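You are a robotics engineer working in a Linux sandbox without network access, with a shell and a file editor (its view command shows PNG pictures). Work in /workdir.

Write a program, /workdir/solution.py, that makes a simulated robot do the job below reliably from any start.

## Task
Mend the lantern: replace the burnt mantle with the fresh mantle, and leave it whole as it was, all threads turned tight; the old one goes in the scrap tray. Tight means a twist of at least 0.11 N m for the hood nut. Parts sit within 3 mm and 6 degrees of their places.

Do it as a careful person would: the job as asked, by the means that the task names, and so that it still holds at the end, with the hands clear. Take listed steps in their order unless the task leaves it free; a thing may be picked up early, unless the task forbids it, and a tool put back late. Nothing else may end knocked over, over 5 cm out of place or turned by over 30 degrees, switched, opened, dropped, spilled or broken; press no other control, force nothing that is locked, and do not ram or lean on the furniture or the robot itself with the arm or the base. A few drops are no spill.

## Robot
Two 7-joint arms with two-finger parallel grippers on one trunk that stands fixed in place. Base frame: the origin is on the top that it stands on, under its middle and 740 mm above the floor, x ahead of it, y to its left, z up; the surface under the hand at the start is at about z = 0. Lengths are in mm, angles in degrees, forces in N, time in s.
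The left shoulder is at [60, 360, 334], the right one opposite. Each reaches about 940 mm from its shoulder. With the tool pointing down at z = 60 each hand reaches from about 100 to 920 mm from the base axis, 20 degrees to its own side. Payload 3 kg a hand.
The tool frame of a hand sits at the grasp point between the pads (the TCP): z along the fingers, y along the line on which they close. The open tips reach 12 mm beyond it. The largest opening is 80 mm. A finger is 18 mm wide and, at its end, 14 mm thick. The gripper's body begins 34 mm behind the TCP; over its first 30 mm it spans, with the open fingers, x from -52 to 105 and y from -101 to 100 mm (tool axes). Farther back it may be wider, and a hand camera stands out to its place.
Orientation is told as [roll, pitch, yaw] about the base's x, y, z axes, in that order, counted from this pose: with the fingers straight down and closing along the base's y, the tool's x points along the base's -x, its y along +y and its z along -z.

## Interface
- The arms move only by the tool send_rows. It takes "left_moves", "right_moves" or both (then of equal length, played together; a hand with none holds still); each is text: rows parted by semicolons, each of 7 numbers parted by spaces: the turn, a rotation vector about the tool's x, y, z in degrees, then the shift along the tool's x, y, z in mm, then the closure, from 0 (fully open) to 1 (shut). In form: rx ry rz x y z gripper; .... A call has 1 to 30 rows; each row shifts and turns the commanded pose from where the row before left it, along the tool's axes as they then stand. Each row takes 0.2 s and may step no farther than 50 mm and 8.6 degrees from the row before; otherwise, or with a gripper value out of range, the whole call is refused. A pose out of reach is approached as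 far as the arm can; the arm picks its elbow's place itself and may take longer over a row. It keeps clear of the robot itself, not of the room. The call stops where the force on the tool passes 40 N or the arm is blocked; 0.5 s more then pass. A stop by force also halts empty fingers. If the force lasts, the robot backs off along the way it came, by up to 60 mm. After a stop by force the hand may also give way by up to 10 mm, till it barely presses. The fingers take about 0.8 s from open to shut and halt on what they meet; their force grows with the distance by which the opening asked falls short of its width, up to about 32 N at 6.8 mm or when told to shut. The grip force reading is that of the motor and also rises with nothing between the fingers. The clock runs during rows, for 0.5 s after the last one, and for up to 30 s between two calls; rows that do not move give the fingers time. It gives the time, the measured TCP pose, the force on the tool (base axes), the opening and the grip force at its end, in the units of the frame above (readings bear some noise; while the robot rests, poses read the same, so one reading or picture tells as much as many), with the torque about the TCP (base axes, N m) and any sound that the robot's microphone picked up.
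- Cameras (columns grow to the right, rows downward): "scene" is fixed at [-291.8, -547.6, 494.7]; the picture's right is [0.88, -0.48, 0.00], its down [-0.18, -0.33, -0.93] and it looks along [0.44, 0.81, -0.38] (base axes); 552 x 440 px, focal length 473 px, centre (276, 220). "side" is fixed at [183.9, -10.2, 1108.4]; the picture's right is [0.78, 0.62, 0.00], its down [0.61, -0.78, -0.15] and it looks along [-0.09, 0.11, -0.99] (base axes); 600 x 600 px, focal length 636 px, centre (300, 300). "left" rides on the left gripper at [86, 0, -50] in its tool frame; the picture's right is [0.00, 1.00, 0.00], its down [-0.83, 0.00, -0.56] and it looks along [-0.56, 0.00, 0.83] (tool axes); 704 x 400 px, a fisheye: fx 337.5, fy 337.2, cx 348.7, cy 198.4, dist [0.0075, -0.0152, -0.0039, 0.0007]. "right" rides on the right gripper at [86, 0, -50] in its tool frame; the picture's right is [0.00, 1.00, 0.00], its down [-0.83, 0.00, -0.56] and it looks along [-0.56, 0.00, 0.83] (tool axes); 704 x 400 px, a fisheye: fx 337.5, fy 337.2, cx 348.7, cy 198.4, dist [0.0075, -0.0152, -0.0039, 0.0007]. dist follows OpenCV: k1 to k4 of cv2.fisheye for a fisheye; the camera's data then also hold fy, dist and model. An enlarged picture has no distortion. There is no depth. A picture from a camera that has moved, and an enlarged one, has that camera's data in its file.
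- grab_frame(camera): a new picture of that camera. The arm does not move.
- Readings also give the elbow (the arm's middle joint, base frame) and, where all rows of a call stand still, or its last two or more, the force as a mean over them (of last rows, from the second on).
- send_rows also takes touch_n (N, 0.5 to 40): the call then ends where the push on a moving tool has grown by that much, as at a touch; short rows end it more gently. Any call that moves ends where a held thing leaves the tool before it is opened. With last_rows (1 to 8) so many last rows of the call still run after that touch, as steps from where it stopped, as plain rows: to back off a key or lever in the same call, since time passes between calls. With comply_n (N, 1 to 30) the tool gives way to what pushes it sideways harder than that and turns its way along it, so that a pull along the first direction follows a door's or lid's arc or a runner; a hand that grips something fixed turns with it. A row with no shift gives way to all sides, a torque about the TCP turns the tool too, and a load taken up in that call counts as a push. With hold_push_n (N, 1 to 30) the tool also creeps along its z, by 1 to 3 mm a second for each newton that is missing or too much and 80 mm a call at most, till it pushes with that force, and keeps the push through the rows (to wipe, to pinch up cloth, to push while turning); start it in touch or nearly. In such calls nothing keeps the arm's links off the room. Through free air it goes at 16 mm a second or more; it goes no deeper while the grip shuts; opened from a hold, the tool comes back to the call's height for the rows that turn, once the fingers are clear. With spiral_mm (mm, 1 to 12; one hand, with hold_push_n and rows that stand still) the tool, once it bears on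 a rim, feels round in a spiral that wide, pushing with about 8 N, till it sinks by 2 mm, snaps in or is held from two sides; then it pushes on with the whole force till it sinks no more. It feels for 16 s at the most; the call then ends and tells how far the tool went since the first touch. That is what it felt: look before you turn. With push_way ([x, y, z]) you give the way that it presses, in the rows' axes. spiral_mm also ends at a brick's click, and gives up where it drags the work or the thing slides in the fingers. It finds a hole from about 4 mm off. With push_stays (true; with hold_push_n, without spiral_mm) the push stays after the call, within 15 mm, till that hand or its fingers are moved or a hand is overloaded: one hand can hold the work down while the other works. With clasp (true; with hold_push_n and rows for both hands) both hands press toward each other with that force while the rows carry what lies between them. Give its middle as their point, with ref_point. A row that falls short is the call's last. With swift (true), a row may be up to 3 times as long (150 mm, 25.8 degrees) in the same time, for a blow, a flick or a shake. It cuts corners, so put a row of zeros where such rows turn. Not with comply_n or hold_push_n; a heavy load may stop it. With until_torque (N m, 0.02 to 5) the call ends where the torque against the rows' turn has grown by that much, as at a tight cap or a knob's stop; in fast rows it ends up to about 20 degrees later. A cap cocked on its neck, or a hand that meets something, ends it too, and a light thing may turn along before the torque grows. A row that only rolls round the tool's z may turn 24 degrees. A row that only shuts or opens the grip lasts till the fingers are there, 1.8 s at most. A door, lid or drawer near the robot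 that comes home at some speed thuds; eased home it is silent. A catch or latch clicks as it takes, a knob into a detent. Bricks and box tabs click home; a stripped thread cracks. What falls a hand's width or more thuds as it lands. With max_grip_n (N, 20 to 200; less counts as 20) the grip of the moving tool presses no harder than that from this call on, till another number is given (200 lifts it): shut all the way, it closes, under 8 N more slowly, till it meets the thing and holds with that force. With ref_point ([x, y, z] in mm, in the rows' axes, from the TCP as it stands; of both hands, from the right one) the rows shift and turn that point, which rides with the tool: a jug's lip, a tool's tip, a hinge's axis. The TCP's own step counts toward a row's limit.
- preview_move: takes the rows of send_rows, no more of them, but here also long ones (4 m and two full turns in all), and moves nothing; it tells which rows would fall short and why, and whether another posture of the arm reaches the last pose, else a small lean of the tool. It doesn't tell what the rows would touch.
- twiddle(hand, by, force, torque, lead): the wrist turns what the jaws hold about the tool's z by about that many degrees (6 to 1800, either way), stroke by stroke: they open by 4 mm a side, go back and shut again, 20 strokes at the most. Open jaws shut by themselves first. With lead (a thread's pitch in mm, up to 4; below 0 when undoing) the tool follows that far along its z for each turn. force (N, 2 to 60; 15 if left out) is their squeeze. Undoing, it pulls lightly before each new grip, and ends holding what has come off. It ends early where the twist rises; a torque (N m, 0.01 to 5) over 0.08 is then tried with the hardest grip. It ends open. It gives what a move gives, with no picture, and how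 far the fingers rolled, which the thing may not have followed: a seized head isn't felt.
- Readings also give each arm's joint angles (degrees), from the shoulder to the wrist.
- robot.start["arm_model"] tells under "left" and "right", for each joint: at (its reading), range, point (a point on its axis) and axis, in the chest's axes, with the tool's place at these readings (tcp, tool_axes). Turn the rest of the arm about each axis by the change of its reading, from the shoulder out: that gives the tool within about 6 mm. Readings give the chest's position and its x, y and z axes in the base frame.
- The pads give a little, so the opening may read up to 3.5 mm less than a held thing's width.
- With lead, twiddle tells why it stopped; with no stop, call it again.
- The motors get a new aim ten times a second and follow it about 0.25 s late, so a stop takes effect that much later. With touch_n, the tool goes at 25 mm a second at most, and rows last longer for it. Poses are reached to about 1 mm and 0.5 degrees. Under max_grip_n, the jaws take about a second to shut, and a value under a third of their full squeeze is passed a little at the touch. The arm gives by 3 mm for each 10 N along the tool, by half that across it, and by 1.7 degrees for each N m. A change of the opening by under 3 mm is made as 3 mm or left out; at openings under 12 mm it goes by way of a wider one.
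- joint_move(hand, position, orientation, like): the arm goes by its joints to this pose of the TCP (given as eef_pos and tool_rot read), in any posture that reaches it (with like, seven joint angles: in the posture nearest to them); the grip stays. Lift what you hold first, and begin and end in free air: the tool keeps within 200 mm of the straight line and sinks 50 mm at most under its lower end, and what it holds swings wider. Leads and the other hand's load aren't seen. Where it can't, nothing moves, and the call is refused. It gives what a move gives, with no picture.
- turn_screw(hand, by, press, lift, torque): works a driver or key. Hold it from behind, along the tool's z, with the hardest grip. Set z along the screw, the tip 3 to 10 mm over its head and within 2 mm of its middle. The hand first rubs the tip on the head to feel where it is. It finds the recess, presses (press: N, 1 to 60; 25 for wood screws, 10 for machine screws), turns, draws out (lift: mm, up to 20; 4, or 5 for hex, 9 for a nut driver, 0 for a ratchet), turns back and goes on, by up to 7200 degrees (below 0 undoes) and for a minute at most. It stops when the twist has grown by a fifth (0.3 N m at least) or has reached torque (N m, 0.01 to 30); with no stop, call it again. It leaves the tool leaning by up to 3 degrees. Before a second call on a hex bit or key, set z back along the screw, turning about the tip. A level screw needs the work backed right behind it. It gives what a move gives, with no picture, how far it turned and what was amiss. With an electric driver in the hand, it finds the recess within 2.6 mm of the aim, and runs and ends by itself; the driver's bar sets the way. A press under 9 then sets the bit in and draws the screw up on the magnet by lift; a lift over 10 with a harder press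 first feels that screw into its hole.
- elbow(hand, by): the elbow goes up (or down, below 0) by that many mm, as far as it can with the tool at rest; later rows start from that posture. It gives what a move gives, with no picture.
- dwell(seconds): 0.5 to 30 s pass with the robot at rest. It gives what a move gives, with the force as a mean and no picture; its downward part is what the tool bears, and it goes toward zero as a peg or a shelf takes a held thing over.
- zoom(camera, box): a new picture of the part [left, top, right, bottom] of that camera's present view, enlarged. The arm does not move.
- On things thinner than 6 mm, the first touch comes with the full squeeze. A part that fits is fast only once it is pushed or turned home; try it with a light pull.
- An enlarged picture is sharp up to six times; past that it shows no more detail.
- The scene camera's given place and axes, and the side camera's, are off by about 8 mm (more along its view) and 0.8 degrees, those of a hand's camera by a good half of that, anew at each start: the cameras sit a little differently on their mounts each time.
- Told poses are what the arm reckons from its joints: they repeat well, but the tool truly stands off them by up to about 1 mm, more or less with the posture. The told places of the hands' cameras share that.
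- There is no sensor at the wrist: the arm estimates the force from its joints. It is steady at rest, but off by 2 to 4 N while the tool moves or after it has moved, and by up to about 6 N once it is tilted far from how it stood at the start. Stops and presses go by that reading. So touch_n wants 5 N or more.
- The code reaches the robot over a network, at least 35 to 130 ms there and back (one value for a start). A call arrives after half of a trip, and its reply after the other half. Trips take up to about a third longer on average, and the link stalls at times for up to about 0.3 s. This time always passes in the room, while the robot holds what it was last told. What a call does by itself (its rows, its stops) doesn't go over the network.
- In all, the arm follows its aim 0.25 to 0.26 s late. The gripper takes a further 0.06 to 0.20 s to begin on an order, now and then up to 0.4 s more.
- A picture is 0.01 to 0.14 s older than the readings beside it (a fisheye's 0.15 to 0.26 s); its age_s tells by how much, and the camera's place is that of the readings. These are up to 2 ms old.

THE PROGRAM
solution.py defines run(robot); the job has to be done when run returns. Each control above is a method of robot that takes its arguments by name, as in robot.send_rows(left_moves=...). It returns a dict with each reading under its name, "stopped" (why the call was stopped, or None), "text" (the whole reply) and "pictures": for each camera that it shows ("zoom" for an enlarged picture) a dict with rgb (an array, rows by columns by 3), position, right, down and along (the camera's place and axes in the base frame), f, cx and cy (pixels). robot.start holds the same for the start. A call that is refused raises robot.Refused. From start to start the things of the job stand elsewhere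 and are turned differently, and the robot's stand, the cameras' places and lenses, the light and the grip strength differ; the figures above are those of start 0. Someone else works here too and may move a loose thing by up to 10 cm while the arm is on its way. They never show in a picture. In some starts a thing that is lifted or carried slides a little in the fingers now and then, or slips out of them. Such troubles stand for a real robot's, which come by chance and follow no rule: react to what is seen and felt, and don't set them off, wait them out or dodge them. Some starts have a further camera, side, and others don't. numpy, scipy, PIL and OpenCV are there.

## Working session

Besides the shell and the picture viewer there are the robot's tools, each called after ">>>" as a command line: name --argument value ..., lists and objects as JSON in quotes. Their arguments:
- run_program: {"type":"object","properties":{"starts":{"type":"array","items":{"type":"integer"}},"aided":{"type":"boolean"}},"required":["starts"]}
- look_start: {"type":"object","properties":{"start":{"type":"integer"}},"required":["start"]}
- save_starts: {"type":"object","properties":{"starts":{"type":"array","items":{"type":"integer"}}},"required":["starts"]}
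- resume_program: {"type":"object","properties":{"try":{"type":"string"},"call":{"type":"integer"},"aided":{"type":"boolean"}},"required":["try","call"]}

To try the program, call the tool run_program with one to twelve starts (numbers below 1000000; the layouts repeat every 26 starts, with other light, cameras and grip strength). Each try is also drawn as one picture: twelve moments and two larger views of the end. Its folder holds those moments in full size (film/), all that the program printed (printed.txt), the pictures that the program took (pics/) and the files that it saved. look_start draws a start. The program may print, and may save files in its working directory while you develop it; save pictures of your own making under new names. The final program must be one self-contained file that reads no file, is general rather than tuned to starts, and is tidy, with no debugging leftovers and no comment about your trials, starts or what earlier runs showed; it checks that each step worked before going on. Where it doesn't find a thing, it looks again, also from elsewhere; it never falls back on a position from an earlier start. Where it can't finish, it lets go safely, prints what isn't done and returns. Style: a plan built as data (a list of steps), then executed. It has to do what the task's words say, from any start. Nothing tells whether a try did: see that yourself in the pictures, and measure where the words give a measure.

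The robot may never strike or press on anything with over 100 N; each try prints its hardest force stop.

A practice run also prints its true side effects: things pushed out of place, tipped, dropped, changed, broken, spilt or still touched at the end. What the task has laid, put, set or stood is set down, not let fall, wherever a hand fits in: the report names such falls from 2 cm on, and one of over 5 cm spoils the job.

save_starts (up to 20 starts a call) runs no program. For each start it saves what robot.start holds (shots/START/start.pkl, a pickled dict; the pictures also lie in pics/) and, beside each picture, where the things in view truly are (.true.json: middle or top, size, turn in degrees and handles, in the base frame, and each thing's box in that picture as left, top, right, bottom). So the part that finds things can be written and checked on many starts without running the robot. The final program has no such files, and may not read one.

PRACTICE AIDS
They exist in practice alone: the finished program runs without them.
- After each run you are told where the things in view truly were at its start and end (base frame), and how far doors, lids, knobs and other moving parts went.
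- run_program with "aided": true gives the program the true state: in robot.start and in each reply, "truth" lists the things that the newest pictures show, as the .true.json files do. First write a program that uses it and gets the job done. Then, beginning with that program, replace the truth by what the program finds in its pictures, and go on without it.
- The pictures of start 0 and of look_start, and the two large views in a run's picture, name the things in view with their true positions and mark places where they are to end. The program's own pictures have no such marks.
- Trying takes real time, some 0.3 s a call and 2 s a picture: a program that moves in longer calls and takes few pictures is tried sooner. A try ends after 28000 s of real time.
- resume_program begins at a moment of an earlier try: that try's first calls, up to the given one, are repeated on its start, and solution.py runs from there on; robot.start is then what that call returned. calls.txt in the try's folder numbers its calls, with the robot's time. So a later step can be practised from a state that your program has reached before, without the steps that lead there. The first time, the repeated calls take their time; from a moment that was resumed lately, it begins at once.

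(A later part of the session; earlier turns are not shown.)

```bash
cd /workdir; ls; wc src/*.py; cat src/a_base.py src/b_arm.py
```

```text
dev.py
e.py
lay.py
lib0.py
log.sh
mont.py
p.sh
pics
runs
shots
show.py
solution.py
src
start0
summ.py
t1.py
t10.py
t2.py
t3.py
t4.py
t5.py
t6.py
t7.py
t8.py
t9.py
v
  145   488  4420 src/a_base.py
  122   764  6246 src/b_arm.py
  177  1003  8926 src/c_see.py
   76   503  3991 src/d_things.py
  135   700  5844 src/e_world.py
  168  1014  9392 src/f_route.py
  162   714  7292 src/g_hand.py
  184  1074  9679 src/h_find.py
  364  1656 16886 src/i_job.py
 1533  7916 72676 total
"""Mend the lantern: swap the burnt mantle for the fresh one and rebuild the lantern.

PLAN, at the end of the file, lists the steps. Everything is found with the hand cameras, by
matching the outlines of the known shapes. Arm and grasp are chosen by simulating the moves
against what was seen. Lengths are in mm and angles in degrees, in the base frame.
"""
from dataclasses import dataclass, replace
from functools import cached_property
from itertools import combinations, product

import cv2
import numpy as np
from scipy import ndimage, optimize
from scipy.sparse.csgraph import dijkstra
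from scipy.spatial.transform import Rotation


class Setback(Exception):
    """A step did not work out; it may be tried again after a new look."""


# ---------------------------------------------------------------------------- geometry

UP = np.array([0.0, 0.0, 1.0])
FINGERS_DOWN = np.diag([-1.0, 1.0, -1.0])


def norm(v):
    return np.linalg.norm(v, axis=-1)


def unit(v):
    return v / np.maximum(norm(v), 1e-9)[..., None]


def turn(vector):
    """Rotation matrices of rotation vectors."""
    return Rotation.from_rotvec(vector, degrees=True).as_matrix()


def turn_vector(matrix):
    return Rotation.from_matrix(matrix).as_rotvec(degrees=True)


def apply(matrix, vector):
    return np.einsum("...ij,...j->...i", matrix, vector)


def inverse(matrix):
    return np.swapaxes(matrix, -1, -2)


def compass(heading):
    """Level unit vectors that point along these headings."""
    angle = np.radians(heading)
    return np.stack([np.cos(angle), np.sin(angle), 0 * angle], -1)


def heading_of(vector):
    return np.degrees(np.arctan2(vector[..., 1], vector[..., 0]))


def tool_frame(heading, tilt):
    """Tool axes with the camera's side facing `heading` and the fingers leaning that way by `tilt`."""
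    about_z = turn(np.multiply.outer(np.asarray(heading) - 180.0, UP))
    return about_z @ turn(np.multiply.outer(tilt, [0.0, 1.0, 0.0])) @ FINGERS_DOWN


def facing(frame):
    """The heading of tool axes."""
    return heading_of(frame[..., 1]) + 90


def grid(*axes):
    """All combinations of the values, one to a row."""
    return np.array(list(product(*axes)), float).reshape(-1, len(axes))


@dataclass
class Pose:
    """A place with axes (the columns of `frame`), or many of them in arrays."""
    place: np.ndarray
    frame: np.ndarray

    def __matmul__(self, inner):
        return Pose(self.place + apply(self.frame, inner.place), self.frame @ inner.frame)

    def __getitem__(self, index):
        return Pose(self.place[index], self.frame[index])

    def undone(self):
        return Pose(-apply(inverse(self.frame), self.place), inverse(self.frame))

    def shifted(self, by):
        return Pose(self.place + by, self.frame)

    def local(self, points):
        return (points - self.place) @ self.frame

    def carry(self, points):
        """Where points, given in these axes, are in the base frame."""
        return self.place[..., None, :] + points @ inverse(self.frame)

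    def towards(self, other, share):
        spin = turn(turn_vector(other.frame @ inverse(self.frame)) * share)
        return Pose(self.place + (other.place - self.place) * share, spin @ self.frame)

    @property
    def axis(self):
        return self.frame[..., 2]


def upright(place, heading=0.0):
    return Pose(np.array(place, float), turn(heading * UP))




def in_a_row(poses):
    return Pose(np.array([pose.place for pose in poses]), np.array([pose.frame for pose in poses]))


def spread(places, attitudes):
    """Each of the attitudes at each of the places."""
    place, attitude = grid(range(len(places)), range(len(attitudes.place))).astype(int).T
    return attitudes[attitude].shifted(places[place])


def turned_round(attitude, step, whole=360):
    """An attitude at headings all round."""
    return in_a_row([upright((0, 0, 0), heading) @ attitude for heading in range(0, whole, step)])


def angle_between(one, other):
    return norm(turn_vector(other.frame @ inverse(one.frame)))


def steps_between(start, end, stride, swing):
    """Poses from `start` on to `end`, no farther apart than `stride` and `swing`."""
    needed = np.maximum(norm(end.place - start.place) / stride, angle_between(start, end) / swing)
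    count = int(np.ceil(np.max(needed, initial=1)))
    return [start.towards(end, (step + 1) / count) for step in range(count)]


AS_IT_IS = upright((0, 0, 0))


# ---------------------------------------------------------------------------- the arms

HAND_BOXES = np.array([((-19, 19), (-101, 101), (-60, -34)),    # x, y and z spans in the tool frame
                       ((-31, 31), (-100, 100), (-140, -58)),
                       ((-54, -31), (-30, 30), (-75, -39)),
                       ((28, 80), (-22, 22), (-95, -66)),
                       ((72, 110), (-22, 22), (-78, -44))])
FINGER_BOXES = [((-9, 9), (0, 14), (-6, 12)), ((-10, 10), (0, 24), (-34, -16))]


def box_points(boxes, spacing):
    """Points on the faces of boxes."""
    found = []
    for spans in boxes:
        points = grid(*[np.linspace(a, b, int(np.ceil((b - a) / spacing)) + 1) for a, b in spans])
        found.append(points[np.isclose(points[:, :, None], spans).any((1, 2))])
    return np.concatenate(found)


BODY_POINTS = box_points(HAND_BOXES, 21)
IN_PALM = (np.abs(BODY_POINTS) < [20, 45, 57]).all(1)
HAND_POINTS = BODY_POINTS[~IN_PALM]
FINGER_POINTS = box_points(FINGER_BOXES, 10)


def jaw_points(openings):
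    """Points on the fingers and on the palm between them: what has to come close to things."""
    one = FINGER_POINTS + np.multiply.outer(openings, [[0, 0.5, 0]])
    return np.concatenate([one, one * [1, -1, 1], np.tile(BODY_POINTS[IN_PALM], (len(one), 1, 1))], 1)


class Arm:
    """Kinematics of one arm for many postures at once, with its links as balls."""

    def __init__(self, start, name):
        model, chest = start["arm_model"][name], np.array(start["chest position"])
        self.name = name
        self.zero = np.array(model["at"], float)
        self.low, self.high = np.array(model["range"], float).T
        self.points = np.array(model["point"]) + chest
        self.axes = unit(np.array(model["axis"], float))
        self.tcp = np.array(model["tcp"]) + chest
        self.frame = Rotation.from_matrix(np.array(model["tool_axes"]).T).as_matrix()
        self.base = self.points[0] * [1, 1, 0]
        _, shoulder, upper, elbow, wrist, _, flange = self.points
        a = self.axes
        forearm = unit(a[4] * np.dot(a[4], wrist - elbow))
        balls = [(1, shoulder + s * a[1], 62) for s in (-70, 0, 70)]
        balls += [(1, shoulder + s * a[1] - 70 * UP, 56) for s in (-28, 28)]
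        balls += [(2, shoulder + s * (upper - shoulder), 62) for s in (0.35, 0.6, 0.85)]
        balls += [(3, elbow + s * a[3], 60) for s in (-50, 50)]
        balls += [(4, wrist - s * forearm, 60) for s in (330, 270, 210)]
        balls += [(4, wrist - s * forearm + 70 * a[5], 42) for s in (160, 110, 60)]
        balls += [(4, wrist + s * a[5], 54) for s in (0, 70)]
        balls += [(5, flange - s * self.frame[:, 2], 52) for s in (50, 95, 135)]
        self.ball_link, self.ball_centre, self.ball_size = (np.array(column) for column in zip(*balls))

    def links(self, postures):
        """How each link is turned and shifted from where the model has it."""
        spin, shift = np.eye(3), np.zeros(3)
        spins, shifts = [], []
        for point, axis, angle in zip(self.points, self.axes, (postures - self.zero).T):
            step = turn(np.outer(angle, axis))
            shift = shift + apply(spin, point - step @ point)
            spin = spin @ step
            spins.append(spin)
            shifts.append(shift)
        return np.stack(spins, 1), np.stack(shifts, 1)

    def tool(self, postures):
        spins, shifts = self.links(postures)
        return Pose(spins[:, 6] @ self.tcp + shifts[:, 6], spins[:, 6] @ self.frame)

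    def balls(self, postures):
        spins, shifts = self.links(postures)
        return apply(spins[:, self.ball_link], self.ball_centre) + shifts[:, self.ball_link]

    def follow(self, postures, tools, rounds=5):
        """Least joint motion to the tool poses; gives the postures and which of them got there."""
        for _ in range(rounds):
            spins, shifts = self.links(postures)
            tcp = spins[:, 6] @ self.tcp + shifts[:, 6]
            miss = np.c_[(tools.place - tcp) / 300,
                         np.radians(turn_vector(tools.frame @ inverse(spins[:, 6] @ self.frame)))]
            axes = apply(spins, self.axes)
            arms = tcp[:, None] - apply(spins, self.points) - shifts
            jacobian = np.concatenate([np.cross(axes, arms) / 300, axes], 2)
            step = apply(jacobian, np.linalg.solve(inverse(jacobian) @ jacobian + 1e-3 * np.eye(6), miss[..., None])[..., 0])
            step /= np.maximum(1, np.abs(step).max(1) / 0.4)[:, None]
            postures = np.clip(postures + np.degrees(step), self.low, self.high)
        return postures, norm(miss) < 0.004

    def reach(self, tools):
        """Several postures for each tool pose; gives them and the pose that each belongs to."""
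        seeds = grid(range(len(tools.place)), (-50, -20, 0, 20, 50), (-130, 40))
        index = seeds[:, 0].astype(int)
        postures = np.tile([0.0, -10, 0, 125, 0, 60, 0], (len(seeds), 1))
        postures[:, 0] = heading_of(tools.place[index] - self.base) * self.axes[0, 2] - seeds[:, 1]
        postures[:, 2], postures[:, 6] = seeds[:, 1], seeds[:, 2]
        postures, there = self.follow(postures, tools[index], 24)
        return postures[there], index[there]

    def slack(self, postures):
        """Degrees left to the nearest joint limit; a stretched elbow counts as a limit."""
        to_limit = np.minimum(postures - self.low, self.high - postures).min(1)
        return np.minimum(to_limit, postures[:, 3] - 38)



    def rest(self, work):
        """A tall posture that faces the place of the work."""
        return np.array([heading_of(work - self.base) * self.axes[0, 2], -24, 0, 58, 0, 115, 0])

    def own_gap(self, postures):
        """The least room between the arm's shoulder end and its forearm or hand."""
        balls, inner, outer = self.balls(postures), self.ball_link < 3, self.ball_link > 3
        apart = norm(balls[:, inner, None] - balls[:, None, outer][:, :, 2:]) - self.ball_size[outer][2:]
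        local = self.tool(postures).undone().carry(balls[:, inner])[:, :, None]
        to_hand = norm(local - np.clip(local, HAND_BOXES[..., 0], HAND_BOXES[..., 1]))
        return (np.minimum(apart.min(2), to_hand.min(2)) - self.ball_size[inner]).min(1)
```

```bash
cd /workdir; cat src/c_see.py src/d_things.py
```

```text
# ---------------------------------------------------------------------------- shapes and pictures

class Lathe:
    """A solid of revolution about z: closed (radius, height) sections, and the circles that show on it."""

    def __init__(self, sections, circles):
        self.sections = [np.array(section, float) for section in sections]
        self.circles = np.array(circles, float)
        corners = np.concatenate(self.sections + [self.circles])
        self.radius, self.height = corners.max(0)
        self.solid = np.zeros((int(self.height * 4) + 3, int(self.radius * 4) + 3), np.uint8)
        for section in self.sections:
            cv2.fillPoly(self.solid, [np.round(section * 4 + [0, 1]).astype(np.int32)], 1)
        self.solid = cv2.erode(self.solid, np.ones((3, 3)))

    def topped(self, other, height):
        lift = [0, height]
        return Lathe(self.sections + [section + lift for section in other.sections],
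                     np.r_[self.circles, other.circles + lift])

    def outline(self, eye):
        """Points and directions of the edges that are seen from `eye`."""
        points, directions = [], []
        for radius, height in self.circles:
            angles = np.linspace(0, 360, int(16 + 1.5 * radius), endpoint=False)
            points.append(radius * compass(angles) + height * UP)
            directions.append(compass(angles + 90))
        for section in self.sections:
            for a, b in zip(section, np.roll(section, -1, 0)):
                (outward, upward), count = unit(b - a), int(norm(b - a) / 3)
                across = upward * np.hypot(*eye[:2])
                grazing = upward * a[0] + outward * (eye[2] - a[1])
                if count and min(a[0], b[0]) > 0 and abs(grazing) < abs(across):
                    for side in (-1, 1):
                        radial = compass(heading_of(eye) + side * np.degrees(np.arccos(grazing / across)))
                        along = a + np.outer((np.arange(count) + 0.5) / count, b - a)
                        points.append(along @ [radial, UP])
                        directions.append(np.tile(outward * radial + upward * UP, (count, 1)))
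        points, directions = np.concatenate(points), np.concatenate(directions)
        rays = points[:, None] + unit(eye - points)[:, None] * np.arange(1, 1.2 * self.height + self.radius, 1.5)[:, None]
        cells = [rays[..., 2] * 4 + 1, norm(rays[..., :2]) * 4]
        seen = ~ndimage.map_coordinates(self.solid, cells, order=0).any(1)
        return points[seen], directions[seen]


class Panel:
    """A thing that is known by one rectangle on it, given by two opposite corners."""

    def __init__(self, first, last):
        self.corners = np.array([first, (first[0], last[1], first[2]), last, (last[0], first[1], last[2])], float)
        self.radius, self.height = norm(self.corners[:, :2]).max(), last[2]

    def outline(self, eye):
        sides = np.roll(self.corners, -1, 0) - self.corners
        points = self.corners[:, None] + np.linspace(0.05, 0.95, 20)[:, None] * sides[:, None]
        return points.reshape(-1, 3), np.repeat(unit(sides), 20, 0)


def told_pose(picture):
    axes = np.array([picture["right"], picture["down"], picture["along"]], float).T
    return Pose(np.array(picture["position"], float), Rotation.from_matrix(axes).as_matrix())


class View:
    """A picture, with the pose of its camera."""

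    def __init__(self, picture, camera):
        self.picture, self.camera = picture, camera
        self.rgb = np.asarray(picture["rgb"], np.float32)
        self.size = np.array(self.rgb.shape[1::-1])
        self.edge_maps = {}

    def project(self, points):
        picture, local = self.picture, self.camera.local(points)
        off_axis = np.maximum(norm(local[..., :2]), 1e-9)
        if picture.get("model") == "fisheye":
            angle = np.arctan2(off_axis, local[..., 2])
            reach = angle * np.polyval([*picture["dist"][::-1], 1], np.minimum(angle, 1.4) ** 2)
        else:
            reach = off_axis / np.maximum(local[..., 2], 1)
        focal = np.array([picture["f"], picture.get("fy", picture["f"])])
        return local[..., :2] * (reach / off_axis)[..., None] * focal + [picture["cx"], picture["cy"]]

    def pixels_per_mm(self, point):
        return norm(np.diff(self.project(point + np.outer([0, 1], self.camera.frame[:, 0])), axis=0))[0]

    def shows(self, pixels):
        return ((pixels > 1) & (pixels < self.size - 2)).all(-1)

    def edges(self, blur):
        """Edge strength, evened out for contrast, along twice the gradient's angle."""
        blur = round(max(blur, 1.0), 1)
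        if blur not in self.edge_maps:
            smooth = cv2.GaussianBlur(self.rgb, (0, 0), blur)
            dx, dy = (cv2.Sobel(smooth, cv2.CV_32F, *order) * (blur / 8) for order in ((1, 0), (0, 1)))
            xx, yy, xy = (dx * dx).sum(2), (dy * dy).sum(2), (dx * dy).sum(2)
            energy = xx + yy
            level = 0.5 * energy + 1.5 * cv2.GaussianBlur(energy, (0, 0), 2 * blur) + 2 * np.median(energy) + 0.5
            self.edge_maps[blur] = np.dstack([(xx - yy) / level, 2 * xy / level])
        return self.edge_maps[blur]

    def agreement(self, outline, poses, blur):
        """How well the picture's edges bear out an outline at each pose, from about 0 to 1."""
        points, directions = outline
        pixels = self.project(poses.carry(points))
        along = unit(self.project(poses.carry(points + 0.1 * directions)) - pixels)
        edges = sample(self.edges(blur * self.pixels_per_mm(poses.place.mean(0))), pixels)
        fit = edges[..., 0] * (along[..., 1] ** 2 - along[..., 0] ** 2) - edges[..., 1] * 2 * along.prod(-1)
        shown = self.shows(pixels)
        return (fit * shown).sum(1) / np.maximum(shown.sum(1), 0.7 * len(points))

    @cached_property
    def table(self):
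        """Which pixels show the bare table: the big smooth grey regions above the fingers."""
        light = np.log(cv2.GaussianBlur(self.rgb, (0, 0), 1.5) + 8)
        tint = light - light.mean(2, keepdims=True)
        slope = np.hypot(*(cv2.Sobel(light, cv2.CV_32F, *order) / 8 for order in ((1, 0), (0, 1)))).max(2)
        plain = (slope < 0.016) & (norm(tint) < 0.2)
        plain[int(0.68 * len(plain)):] = False
        labels, _ = ndimage.label(ndimage.binary_opening(plain, np.ones((5, 5))))
        areas = np.bincount(labels.ravel())
        areas[0] = 0
        return ndimage.binary_dilation((areas > 0.15 * areas.max())[labels], iterations=3)

    def shows_bare(self, points):
        pixels = self.project(points)
        return self.shows(pixels) & (sample(self.table.astype(np.float32), pixels) > 0.5)

    @cached_property
    def colours(self):
        """Redness, blueness and brightness of each pixel against the table's grey, as logarithms."""
        light = np.log(cv2.GaussianBlur(self.rgb, (0, 0), 1.0) + 8)
        red, green, blue = np.moveaxis(light - np.median(light[self.table], 0), 2, 0)
        return np.dstack([red - green, blue - green, (red + green + blue) / 3])


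def sample(image, pixels):
    """The image's values at an array of pixels of any shape."""
    flat = pixels.reshape(-1, 2).astype(np.float32)
    rows = np.resize(flat, (len(flat) // 1000 + 1, 1000, 2))
    values = cv2.remap(image, rows, None, cv2.INTER_LINEAR).reshape(-1, *image.shape[2:])
    return values[:len(flat)].reshape(pixels.shape[:-1] + image.shape[2:])


def slide(view, shape, pose, reach, step):
    """The best of the level shifts of a pose, with its score."""
    span = np.arange(-(reach // step), reach // step + 1) * step
    shifts = grid(span, span, [0])
    scores = view.agreement(shape.outline(pose.local(view.camera.place)), pose.shifted(shifts), 0.6 * step)
    return pose.shifted(shifts[np.argmax(scores)]), scores.max()


def refine(view, shape, pose, freedom, axes=np.eye(3), blurs=(1.0, 0.5, 0.25)):
    """The pose nearby that fits best, with its score.

    `freedom` tells how far it may well be off: along the three `axes`, then about them."""
    random, start = np.random.default_rng(0), pose
    middle = Pose(start.place + start.axis * shape.height / 2, axes)

    def nudged(steps):
        return middle @ Pose(steps[..., :3], turn(steps[..., 3:])) @ middle.undone() @ start

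    mean, spread = np.zeros(6), 0.5 * np.eye(6)
    for blur in blurs:
        outline = shape.outline(pose.local(view.camera.place))
        for _ in range(7):
            trials = random.multivariate_normal(mean, spread, 100)
            scores = view.agreement(outline, nudged(trials * freedom), blur) - 0.003 * (trials ** 2).sum(1)
            best = trials[np.argsort(-scores)[:14]]
            spread = 0.35 * spread + 0.65 * (best - mean).T @ (best - mean) / len(best)
            mean = best.mean(0)
        pose, spread = nudged(mean * freedom), 2.5 * spread
    return pose, view.agreement(outline, nudged(mean[None] * freedom), blurs[-1])[0]




# ---------------------------------------------------------------------------- the things

@dataclass(eq=False)
class Thing:
    name: str
    shape: object
    colour: tuple = None      # spans of its redness, blueness and brightness against the table
    seat: float = 0.0         # height of a part's foot on the lantern
    thread: float = 0.0       # how far above its seat a part begins to screw on
    grip: float = 0.0         # height above its foot at which it is held
    width: float = 0.0        # its width there
    tilts: tuple = (0,)       # leans of the hand that keep it clear of the lantern's rod
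    two_ended: bool = False

    @property
    def rims(self):
        """Points round its foot and round its top."""
        rim = self.shape.radius * compass(np.arange(0, 360, 30))
        return np.r_[rim, rim + self.shape.height * UP]

    @property
    def reversed(self):
        return Pose(self.shape.height * UP, turn([180, 0, 0]))

    @property
    def lying(self):
        return Pose(np.array([self.shape.height / 2, 0, self.shape.radius]), turn([0, -90, 0]))

    @property
    def attitudes(self):
        """The ways it may rest on a level surface."""
        if self is LEAFLET:
            return turned_round(AS_IT_IS, 5)
        if self in (TRAY, BLOCK):
            return turned_round(AS_IT_IS, 6, 180)
        if self is LANTERN:
            return in_a_row([AS_IT_IS])
        if self.two_ended:
            return in_a_row([AS_IT_IS, *turned_round(self.lying, 15, 180)])
        return in_a_row([AS_IT_IS, self.reversed, *turned_round(self.lying, 15)])


MANTLE_SHAPE = Lathe([[(4.75, 0), (8.5, 0), (8.5, 5.5), (10.8, 8), (12.2, 14), (12.2, 24), (10.8, 30), (8.5, 32.5),
                       (8.5, 38), (4.75, 38)]], [(4.75, 0), (7.8, 0), (7.8, 38), (4.75, 38)])
NUT = Thing("hood nut",
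            Lathe([[(3.2, 0), (8, 0), (8, 4), (12.1, 4), (12.1, 13.3), (11.4, 14), (3.2, 14)]],
                  [(12.1, 4), (11.4, 14), (3.2, 14)]),
            ((0.0, 0.7), (-2.0, -0.35), (-1.3, 0.8)), seat=209, thread=6, grip=12.5, width=24.5)
HOOD = Thing("hood",
             Lathe([[(3.5, 0), (32, 0), (32, 2.5), (17, 10), (17, 21.3), (16.3, 22), (3.5, 22)]],
                   [(32, 0), (32, 2.5), (17, 10), (16.3, 22), (3.5, 22)]),
             ((-1.0, -0.1), (-0.5, 0.1), (-1.6, 0.2)), seat=187, grip=18.5, width=33.5)
GUARD = Thing("guard",
              Lathe([[(27, 0), (30, 0), (30, 8), (27, 8)], [(27, 47), (30, 47), (30, 58), (27, 58)]],
                    [(27, 0), (30, 0), (30, 8), (27, 8), (27, 47), (30, 47), (30, 58), (27, 58)]),
              seat=129, grip=51, width=59.5, tilts=(40,))
GLOBE = Thing("globe", Lathe([], [(21, 0), (24, 0), (21, 55), (24, 55)]),
              seat=129, grip=46, width=47.5, tilts=(42,), two_ended=True)
BURNT = Thing("burnt mantle", MANTLE_SHAPE, ((-0.4, 0.5), (-0.6, 0.3), (-3, -0.45)),
              seat=140, grip=22, width=24, tilts=(40,), two_ended=True)
FRESH = Thing("fresh mantle", MANTLE_SHAPE, ((0.0, 0.25), (-0.4, -0.04), (-0.35, 1.2)),
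              seat=140, grip=21, width=24, tilts=(40, 48, 66), two_ended=True)
LANTERN = Thing("lantern",
                Lathe([[(0, 8), (55, 8), (55, 65), (45, 85), (15, 100), (12, 124), (34.5, 124), (34.5, 134), (30.5, 134),
                        (30.5, 129), (19.7, 129), (19.7, 136), (8, 136), (8, 140), (4, 140), (4, 184), (3, 184), (3, 224),
                        (2, 225), (0, 225)]],
                      [(34.5, 134), (30.5, 134), (19.7, 136), (8, 140), (4, 184), (2, 225)]),
                grip=221.5, width=24.5)
TRAY = Thing("scrap tray", Panel((-55, -45, 30), (55, 45, 30)), ((0.4, 1.6), (-0.5, 0.3), (-1.6, 0.3)))
BLOCK = Thing("mantle block", Panel((-30, -30, 12), (30, 30, 12)), ((0.1, 0.45), (-0.7, -0.15), (-0.7, 0.7)))
LEAFLET = Thing("leaflet", Panel((0, -210, 0), (150, 210, 265)))
PARTS = [BURNT, GLOBE, GUARD, HOOD, NUT]
TRAY_FLOOR = 4.0
ABOVE_ROD = 240.0             # a part's foot passes over the lantern at this height
```

```bash
cd /workdir; cat src/e_world.py src/f_route.py
```

```text
# ---------------------------------------------------------------------------- what is where

CELL = 5
MAP_AXES = np.arange(-250, 751, CELL), np.arange(-750, 751, CELL)
MAP_CELLS = np.stack(np.meshgrid(*MAP_AXES, [0.0], indexing="ij"), -1)[:, :, 0]
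MIDDLE = np.array([280.0, 0, 0])    # both hands have room here
ROOMY = 60.0                  # gaps are not measured beyond this


def on_map(layer, points):
    cells = np.round((points[..., :2] - MAP_CELLS[0, 0, :2]) / CELL).astype(int)
    return layer[tuple(np.moveaxis(np.clip(cells, 0, np.array(layer.shape) - 1), -1, 0))]


def distances(cells):
    """How far each cell of the map is from the nearest of these."""
    return ndimage.distance_transform_edt(~cells) * CELL


def gap_from(aside, above):
    return np.hypot(np.maximum(aside, 0), np.maximum(above, 0)) + np.minimum(np.maximum(aside, above), 0)


@dataclass
class Solid:
    """A post that stands on `pose`, drawn out by `half` along x and y and grown all round by `skin`."""
    pose: Pose
    radius: float = 0.0
    height: float = 0.0
    half: tuple = (0, 0)
    skin: float = 0.0

    def gaps(self, points):
        local = self.pose.local(points)
        aside = norm(np.maximum(np.abs(local[..., :2]) - self.half, 0)) - self.radius
        return gap_from(aside, np.abs(local[..., 2] - self.height / 2) - self.height / 2) - self.skin


class Uncharted:
    """Large patches not seen to be bare table; something as tall as the leaflet may stand there."""

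    def __init__(self, patches):
        self.aside = distances(patches)

    def gaps(self, points):
        return gap_from(on_map(self.aside, points), points[..., 2] - 275)


def least_gap(solids, points, sizes=0.0):
    """For each set of points, or balls of these sizes, the least room to the table and the solids."""
    middle = points.mean(1)
    extent = (norm(points - middle[:, None]) + sizes).max(1)
    least = np.minimum(ROOMY, (points[..., 2] - sizes).min(1))
    for solid in solids:
        near = solid.gaps(middle) - extent < least
        if near.any():
            least[near] = np.minimum(least[near], (solid.gaps(points[near]) - sizes).min(1))
    return least


def solids_of(thing, pose):
    if thing is LANTERN:
        return [Solid(pose, radius, height) for radius, height in ((99, 10), (56, 75), (50, 124), (35, 134), (4, 225))]
    if thing is TRAY:
        walls = [((x * 52, 0, 0), (0, 42)) for x in (-1, 1)] + [((0, y * 42, 0), (52, 0)) for y in (-1, 1)]
        return [Solid(pose @ upright(place), 3, 30, half) for place, half in walls]
    if thing is BLOCK:
        return [Solid(pose, 1, 12, (29, 29)), Solid(pose, 5, 27)]
    if thing is LEAFLET:
        return [Solid(pose @ Pose(np.array([74.0, 0, -42]), turn([0, 29.5, 0])), 0, 305, (85, 210), skin=6)]
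    if thing is HOOD:
        return [Solid(pose, 32, 6), Solid(pose, 17, 22)]
    return [Solid(pose, thing.shape.radius, thing.shape.height)]


class World:
    """What has been seen: the poses of loose things, the parts on the lantern, and the bare table."""

    def __init__(self, arms):
        self.random = np.random.default_rng(0)
        self.poses = {}
        self.stack = {part: part.seat for part in PARTS}
        self.bare = np.zeros(MAP_CELLS.shape[:2], bool)
        self.uncharted = Uncharted(~self.bare)
        self.stand = [Solid(AS_IT_IS, 54, 100), Solid(upright((-18, 0, 0)), 5, 128, (90, 27)),
                      Solid(Pose(100 * UP, turn([0, -7.5, 0])), 24, 850)]
        for arm in arms:
            self.stand.append(Solid(upright(arm.base + [-67, 0, 0]), 25, 20, (63, 68)))
            self.stand += [Solid(upright(arm.base + [-back, 0, 0]), radius, height, (back, 0))
                           for back, radius, height in ((42, 73, 45), (42, 68, 90), (25, 63, 140), (0, 58, 334))]

    def pose_of(self, thing):
        return self.poses[LANTERN].shifted(self.stack[thing] * UP) if thing in self.stack else self.poses[thing]

    def seat(self, part):
        return self.poses[LANTERN].shifted((part.seat + part.thread) * UP)

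    def shape_of(self, thing):
        shape = thing.shape
        for part, height in self.stack.items() if thing is LANTERN else ():
            shape = shape.topped(part.shape, height)
        return shape

    def solids(self, without=()):
        known = list(self.poses) + list(self.stack if LANTERN in self.poses else ())
        return self.stand + [solid for thing in known if thing not in without
                             for solid in solids_of(thing, self.pose_of(thing))]

    def footprint_gaps(self, points, without=()):
        return np.min([solid.gaps(points + 5 * UP) for solid in self.solids(without)], 0)

    def inside(self, thing, points):
        """Which points lie over the tray or the block."""
        if thing not in self.poses:
            return np.zeros(points.shape[:-1], bool)
        return (np.abs(self.poses[thing].local(points)) < thing.shape.corners[2])[..., :2].all(-1)

    def supported(self, places):
        """These places, at the height of what would carry a part there."""
        heights = TRAY_FLOOR * self.inside(TRAY, places) + BLOCK.shape.height * self.inside(BLOCK, places)
        return places * [1, 1, 0] + np.multiply.outer(heights, UP)

    def chart(self, bare):
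        self.bare = bare
        unexplained = ~bare & (self.footprint_gaps(MAP_CELLS) > 25)
        cores = distances(~unexplained) > 65
        self.uncharted = Uncharted(unexplained & (distances(cores) < 95))

    def free_spots(self, part):
        """Places on the table with room for a part and for the fingers."""
        spots = MAP_CELLS[::6, ::6].reshape(-1, 3)
        room = np.minimum(self.footprint_gaps(spots, [part]) - 30, self.uncharted.gaps(spots) - 50)
        return spots[np.minimum(room, on_map(distances(~self.bare), spots)) > part.shape.radius + 20]


# ---------------------------------------------------------------------------- choosing the moves

STROKE = 120                  # the nut is turned in strokes of this angle
PAD_DEPTH = 4.0               # a part is held this far beyond the TCP
LOOK_BACK = 65.0              # the hand stands back by this much to look before it acts
ANY_TILT = (-20, -10, 0, 15, 30, 45, 66, 78, 90, 105, 120)
# Room wanted for: the hand's body, the jaws, the joints (degrees), the arm to itself, its links, the load.
ROOM_AT_WORK = np.array([6, 1.3, 5, 10, 12, 7])
ROOM_IN_TRAVEL = np.array([25, 25, 3, 15, 30, 0])


def on_lantern(pose):
    return pose.place[..., 2] > 100


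def rolled(tool, angle):
    return Pose(tool.place, tool.frame @ turn(angle * UP))


@dataclass
class Route:
    """A way to carry a part, or many of them in arrays. `hold` is the tool's pose in the part's axes."""
    posture: np.ndarray
    source: Pose
    hold: Pose
    opening: np.ndarray
    goal: Pose
    lift: np.ndarray
    cost: np.ndarray

    def __getitem__(self, index):
        return Route(*(field[index] for field in vars(self).values()))

    def over(self, pose):
        rise = np.where(on_lantern(pose), ABOVE_ROD - pose.place[..., 2], self.lift)
        return (pose @ self.hold).shifted(np.multiply.outer(rise, UP))

    def before(self, pose):
        over = self.over(pose)
        return over.shifted(-LOOK_BACK * compass(facing(over.frame)))

    def back_from(self, pose):
        return pose @ self.hold @ upright(-LOOK_BACK * UP)

    def passing(self, rooms):
        """Those that leave room enough, the tighter ones at a higher cost."""
        strain = ROOM_AT_WORK[:rooms.shape[1]] / np.maximum(rooms, 0.1)
        return replace(self, cost=self.cost + (strain ** 2).sum(1))[strain.max(1) < 1]

    def cheapest_first(self):
        return self[np.argsort(self.cost)]


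class Planner:
    """Tries moves of one arm against the world, with the other arm as it stands in `other_posture`."""

    def __init__(self, world, arm, other, other_posture, part=None):
        self.arm, self.part, self.random = arm, part, world.random
        balls = zip(other.balls(other_posture[None])[0], other.ball_size)
        hand = other.tool(other_posture[None])[0] @ upright(-140 * UP)
        self.solids = world.solids([LANTERN, *world.stack] if part is LANTERN else [part])
        self.solids += [world.uncharted, Solid(hand, 112, 152)] + [Solid(upright(at), skin=size) for at, size in balls]

    def pick(self, routes, count):
        """So many of the routes, by lot, the cheap ones being the likelier."""
        return routes[np.argsort(routes.cost - 0.25 * self.random.gumbel(size=len(routes.cost)))[:count]]

    def hand_rooms(self, tools, openings):
        keys = np.c_[tools.place, 20 * tools.frame.reshape(-1, 9), openings].round()
        _, first, back = np.unique(keys, axis=0, return_index=True, return_inverse=True)
        return np.c_[least_gap(self.solids, tools[first].carry(HAND_POINTS)),
                     least_gap(self.solids, tools[first].carry(jaw_points(openings[first])))][back.ravel()]

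    def rooms(self, postures, openings, loads=None):
        """The room that each posture leaves, as in ROOM_AT_WORK. `loads` are the carried part's poses."""
        arm, outer = self.arm, self.arm.ball_link > 2
        return np.c_[self.hand_rooms(arm.tool(postures), openings), arm.slack(postures), arm.own_gap(postures),
                     least_gap(self.solids, arm.balls(postures)[:, outer], arm.ball_size[outer]),
                     np.full(len(postures), ROOMY) if loads is None else least_gap(self.solids, loads.carry(self.part.rims))]

    def sift(self, routes, legs, loaded=()):
        """The routes that get through these tool poses in turn; the part counts on the `loaded` legs."""
        postures, least = routes.posture.copy(), np.full((len(routes.cost), 6), ROOMY)
        for leg, (start, end) in enumerate(zip([self.arm.tool(postures)] + legs, legs)):
            for tools in steps_between(start, end, 40, 20):
                live = np.flatnonzero((least > ROOM_AT_WORK).all(1))
                postures[live], there = self.arm.follow(postures[live], tools[live], 4)
                loads = tools[live] @ routes.hold[live].undone() if leg in loaded else None
                least[live] = np.minimum(least[live], self.rooms(postures[live], routes.opening[live], loads) * there[:, None])
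        return routes.passing(least)

    def postured(self, routes):
        """Routes with the postures in which the arm gets to where they begin."""
        routes = self.pick(routes.passing(self.hand_rooms(routes.source @ routes.hold, routes.opening)), 100)
        postures, index = self.arm.reach(routes.source @ routes.hold)
        routes = replace(routes[index], posture=postures, cost=routes.cost[index] + 0.05 * (postures[:, 2] / 60) ** 2)
        return self.pick(routes.passing(self.rooms(routes.posture, routes.opening)), 120)

    def stands(self, tools):
        """Ways to stand at any of these tool poses with the hand open."""
        nothing = np.zeros(len(tools.place))
        holds = in_a_row([AS_IT_IS] * len(nothing))
        return self.postured(Route(nothing, tools, holds, nothing + 80, tools, nothing, nothing)).cheapest_first()

    def grasps(self, sources, tilts):
        """Ways to take the part at any of these poses, as routes that lead nowhere yet.

        Off the lantern the hand may also stand to one side, so that a finger draws the part in as it shuts."""
        part, styles = self.part, np.array([(16, 0, 0), (7, 0, 0.25), (99, -1, 0.8), (99, 1, 0.8)])
        styles = styles if tilts is ANY_TILT else styles[:2]
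        which, style, headings, tilts = grid(range(len(sources.place)), range(len(styles)), range(0, 360, 10), tilts).T
        spare, side, cost = styles[style.astype(int)].T
        openings, frames = np.minimum(part.width + spare, 80), tool_frame(headings, tilts)
        aside = (side * (openings - part.width - 12) / 2)[:, None] * frames[..., 1]
        sources = sources[which.astype(int)] @ Pose(aside, np.eye(3))
        holds = Pose(part.grip * UP - PAD_DEPTH * frames[..., 2], frames)
        too_low = 2.5 - (sources @ holds).carry(FINGER_POINTS)[..., 2].min(1)
        holds = holds.shifted(-np.clip(too_low, 0, 3)[:, None] * holds.axis)
        tools, routes = sources @ holds, Route(cost, sources, holds, openings, sources, 0 * cost, cost)
        routes = self.postured(routes[(np.abs(tools.frame[:, 2, 1]) < 0.1) & (tools.axis[:, 2] < -0.3)])
        return self.sift(routes, [routes.back_from(routes.source)])

    def twists(self, grasps):
        """The grasps that leave room for a stroke either way."""
        legs = [rolled(grasps.source @ grasps.hold, share * STROKE) for share in (-0.5, 0.5)]
        return self.sift(grasps, legs).cheapest_first()

    def carries(self, grasps, goals, goal_costs):
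        """Routes from these grasps to any of the goals."""
        grasp, goal = grid(range(len(grasps.cost)), range(len(goal_costs))).astype(int).T
        routes = replace(grasps[grasp], goal=goals[goal])
        start, end = routes.source @ routes.hold, routes.goal @ routes.hold
        swing = angle_between(start, end)
        routes.cost += goal_costs[goal] + 0.6 * (swing / 120) ** 2
        routes = self.pick(routes[(end.axis[:, 2] < -0.3) & (swing < 160)], 20000)
        routes = self.pick(routes.passing(self.hand_rooms(routes.goal @ routes.hold, routes.opening)), 500)
        postures = routes.posture
        for tools in steps_between(routes.source @ routes.hold, routes.goal @ routes.hold, 150, 40):
            postures, there = self.arm.follow(postures, tools, 4)
        routes = self.pick(routes.passing(self.rooms(postures, routes.opening) * there[:, None]), 40)
        route, lift = grid(range(len(routes.cost)), (70, 150, 245)).T
        routes = replace(routes[route.astype(int)], lift=lift)
        routes.cost += lift / 3000
        legs = [routes.over(routes.source), routes.before(routes.goal), routes.over(routes.goal),
                routes.goal @ routes.hold, routes.back_from(routes.goal)]
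        return self.sift(routes, legs, loaded=(1, 2)).cheapest_first()

    def way(self, start, end, rest):
        """Postures that lead from one to another in straight joint moves; none if there is no way."""
        stops = [start, end, rest]
        for posture, (up, back) in product((start, end), ((70, 0), (200, 0), (0, 90), (130, 130))):
            tool = self.arm.tool(posture[None])
            stops.append(self.arm.follow(posture[None], tool.shifted(up * UP - back * tool.axis), 10)[0][0])
        costs = np.zeros((len(stops), len(stops)))
        for (i, one), (j, other) in combinations(enumerate(stops), 2):
            count = int(np.abs(other - one).max() / 5) + 3
            rooms = self.rooms(np.linspace(one, other, count + 2)[1:-1], np.full(count, 70))
            strain = ROOM_IN_TRAVEL / np.maximum(rooms, 0.1)
            costs[i, j] = 3 + 0.1 * count + (strain ** 4).sum()
            if (i, j) == (0, 1) and strain.max() < 0.8:
                return [end]
        total, before = dijkstra(costs, directed=False, indices=1, return_predecessors=True)
        chain = [0]
        while chain[-1] != 1:
            chain.append(before[chain[-1]])
        return [stops[index] for index in chain[1:]] if total[0] < 2000 else []
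```

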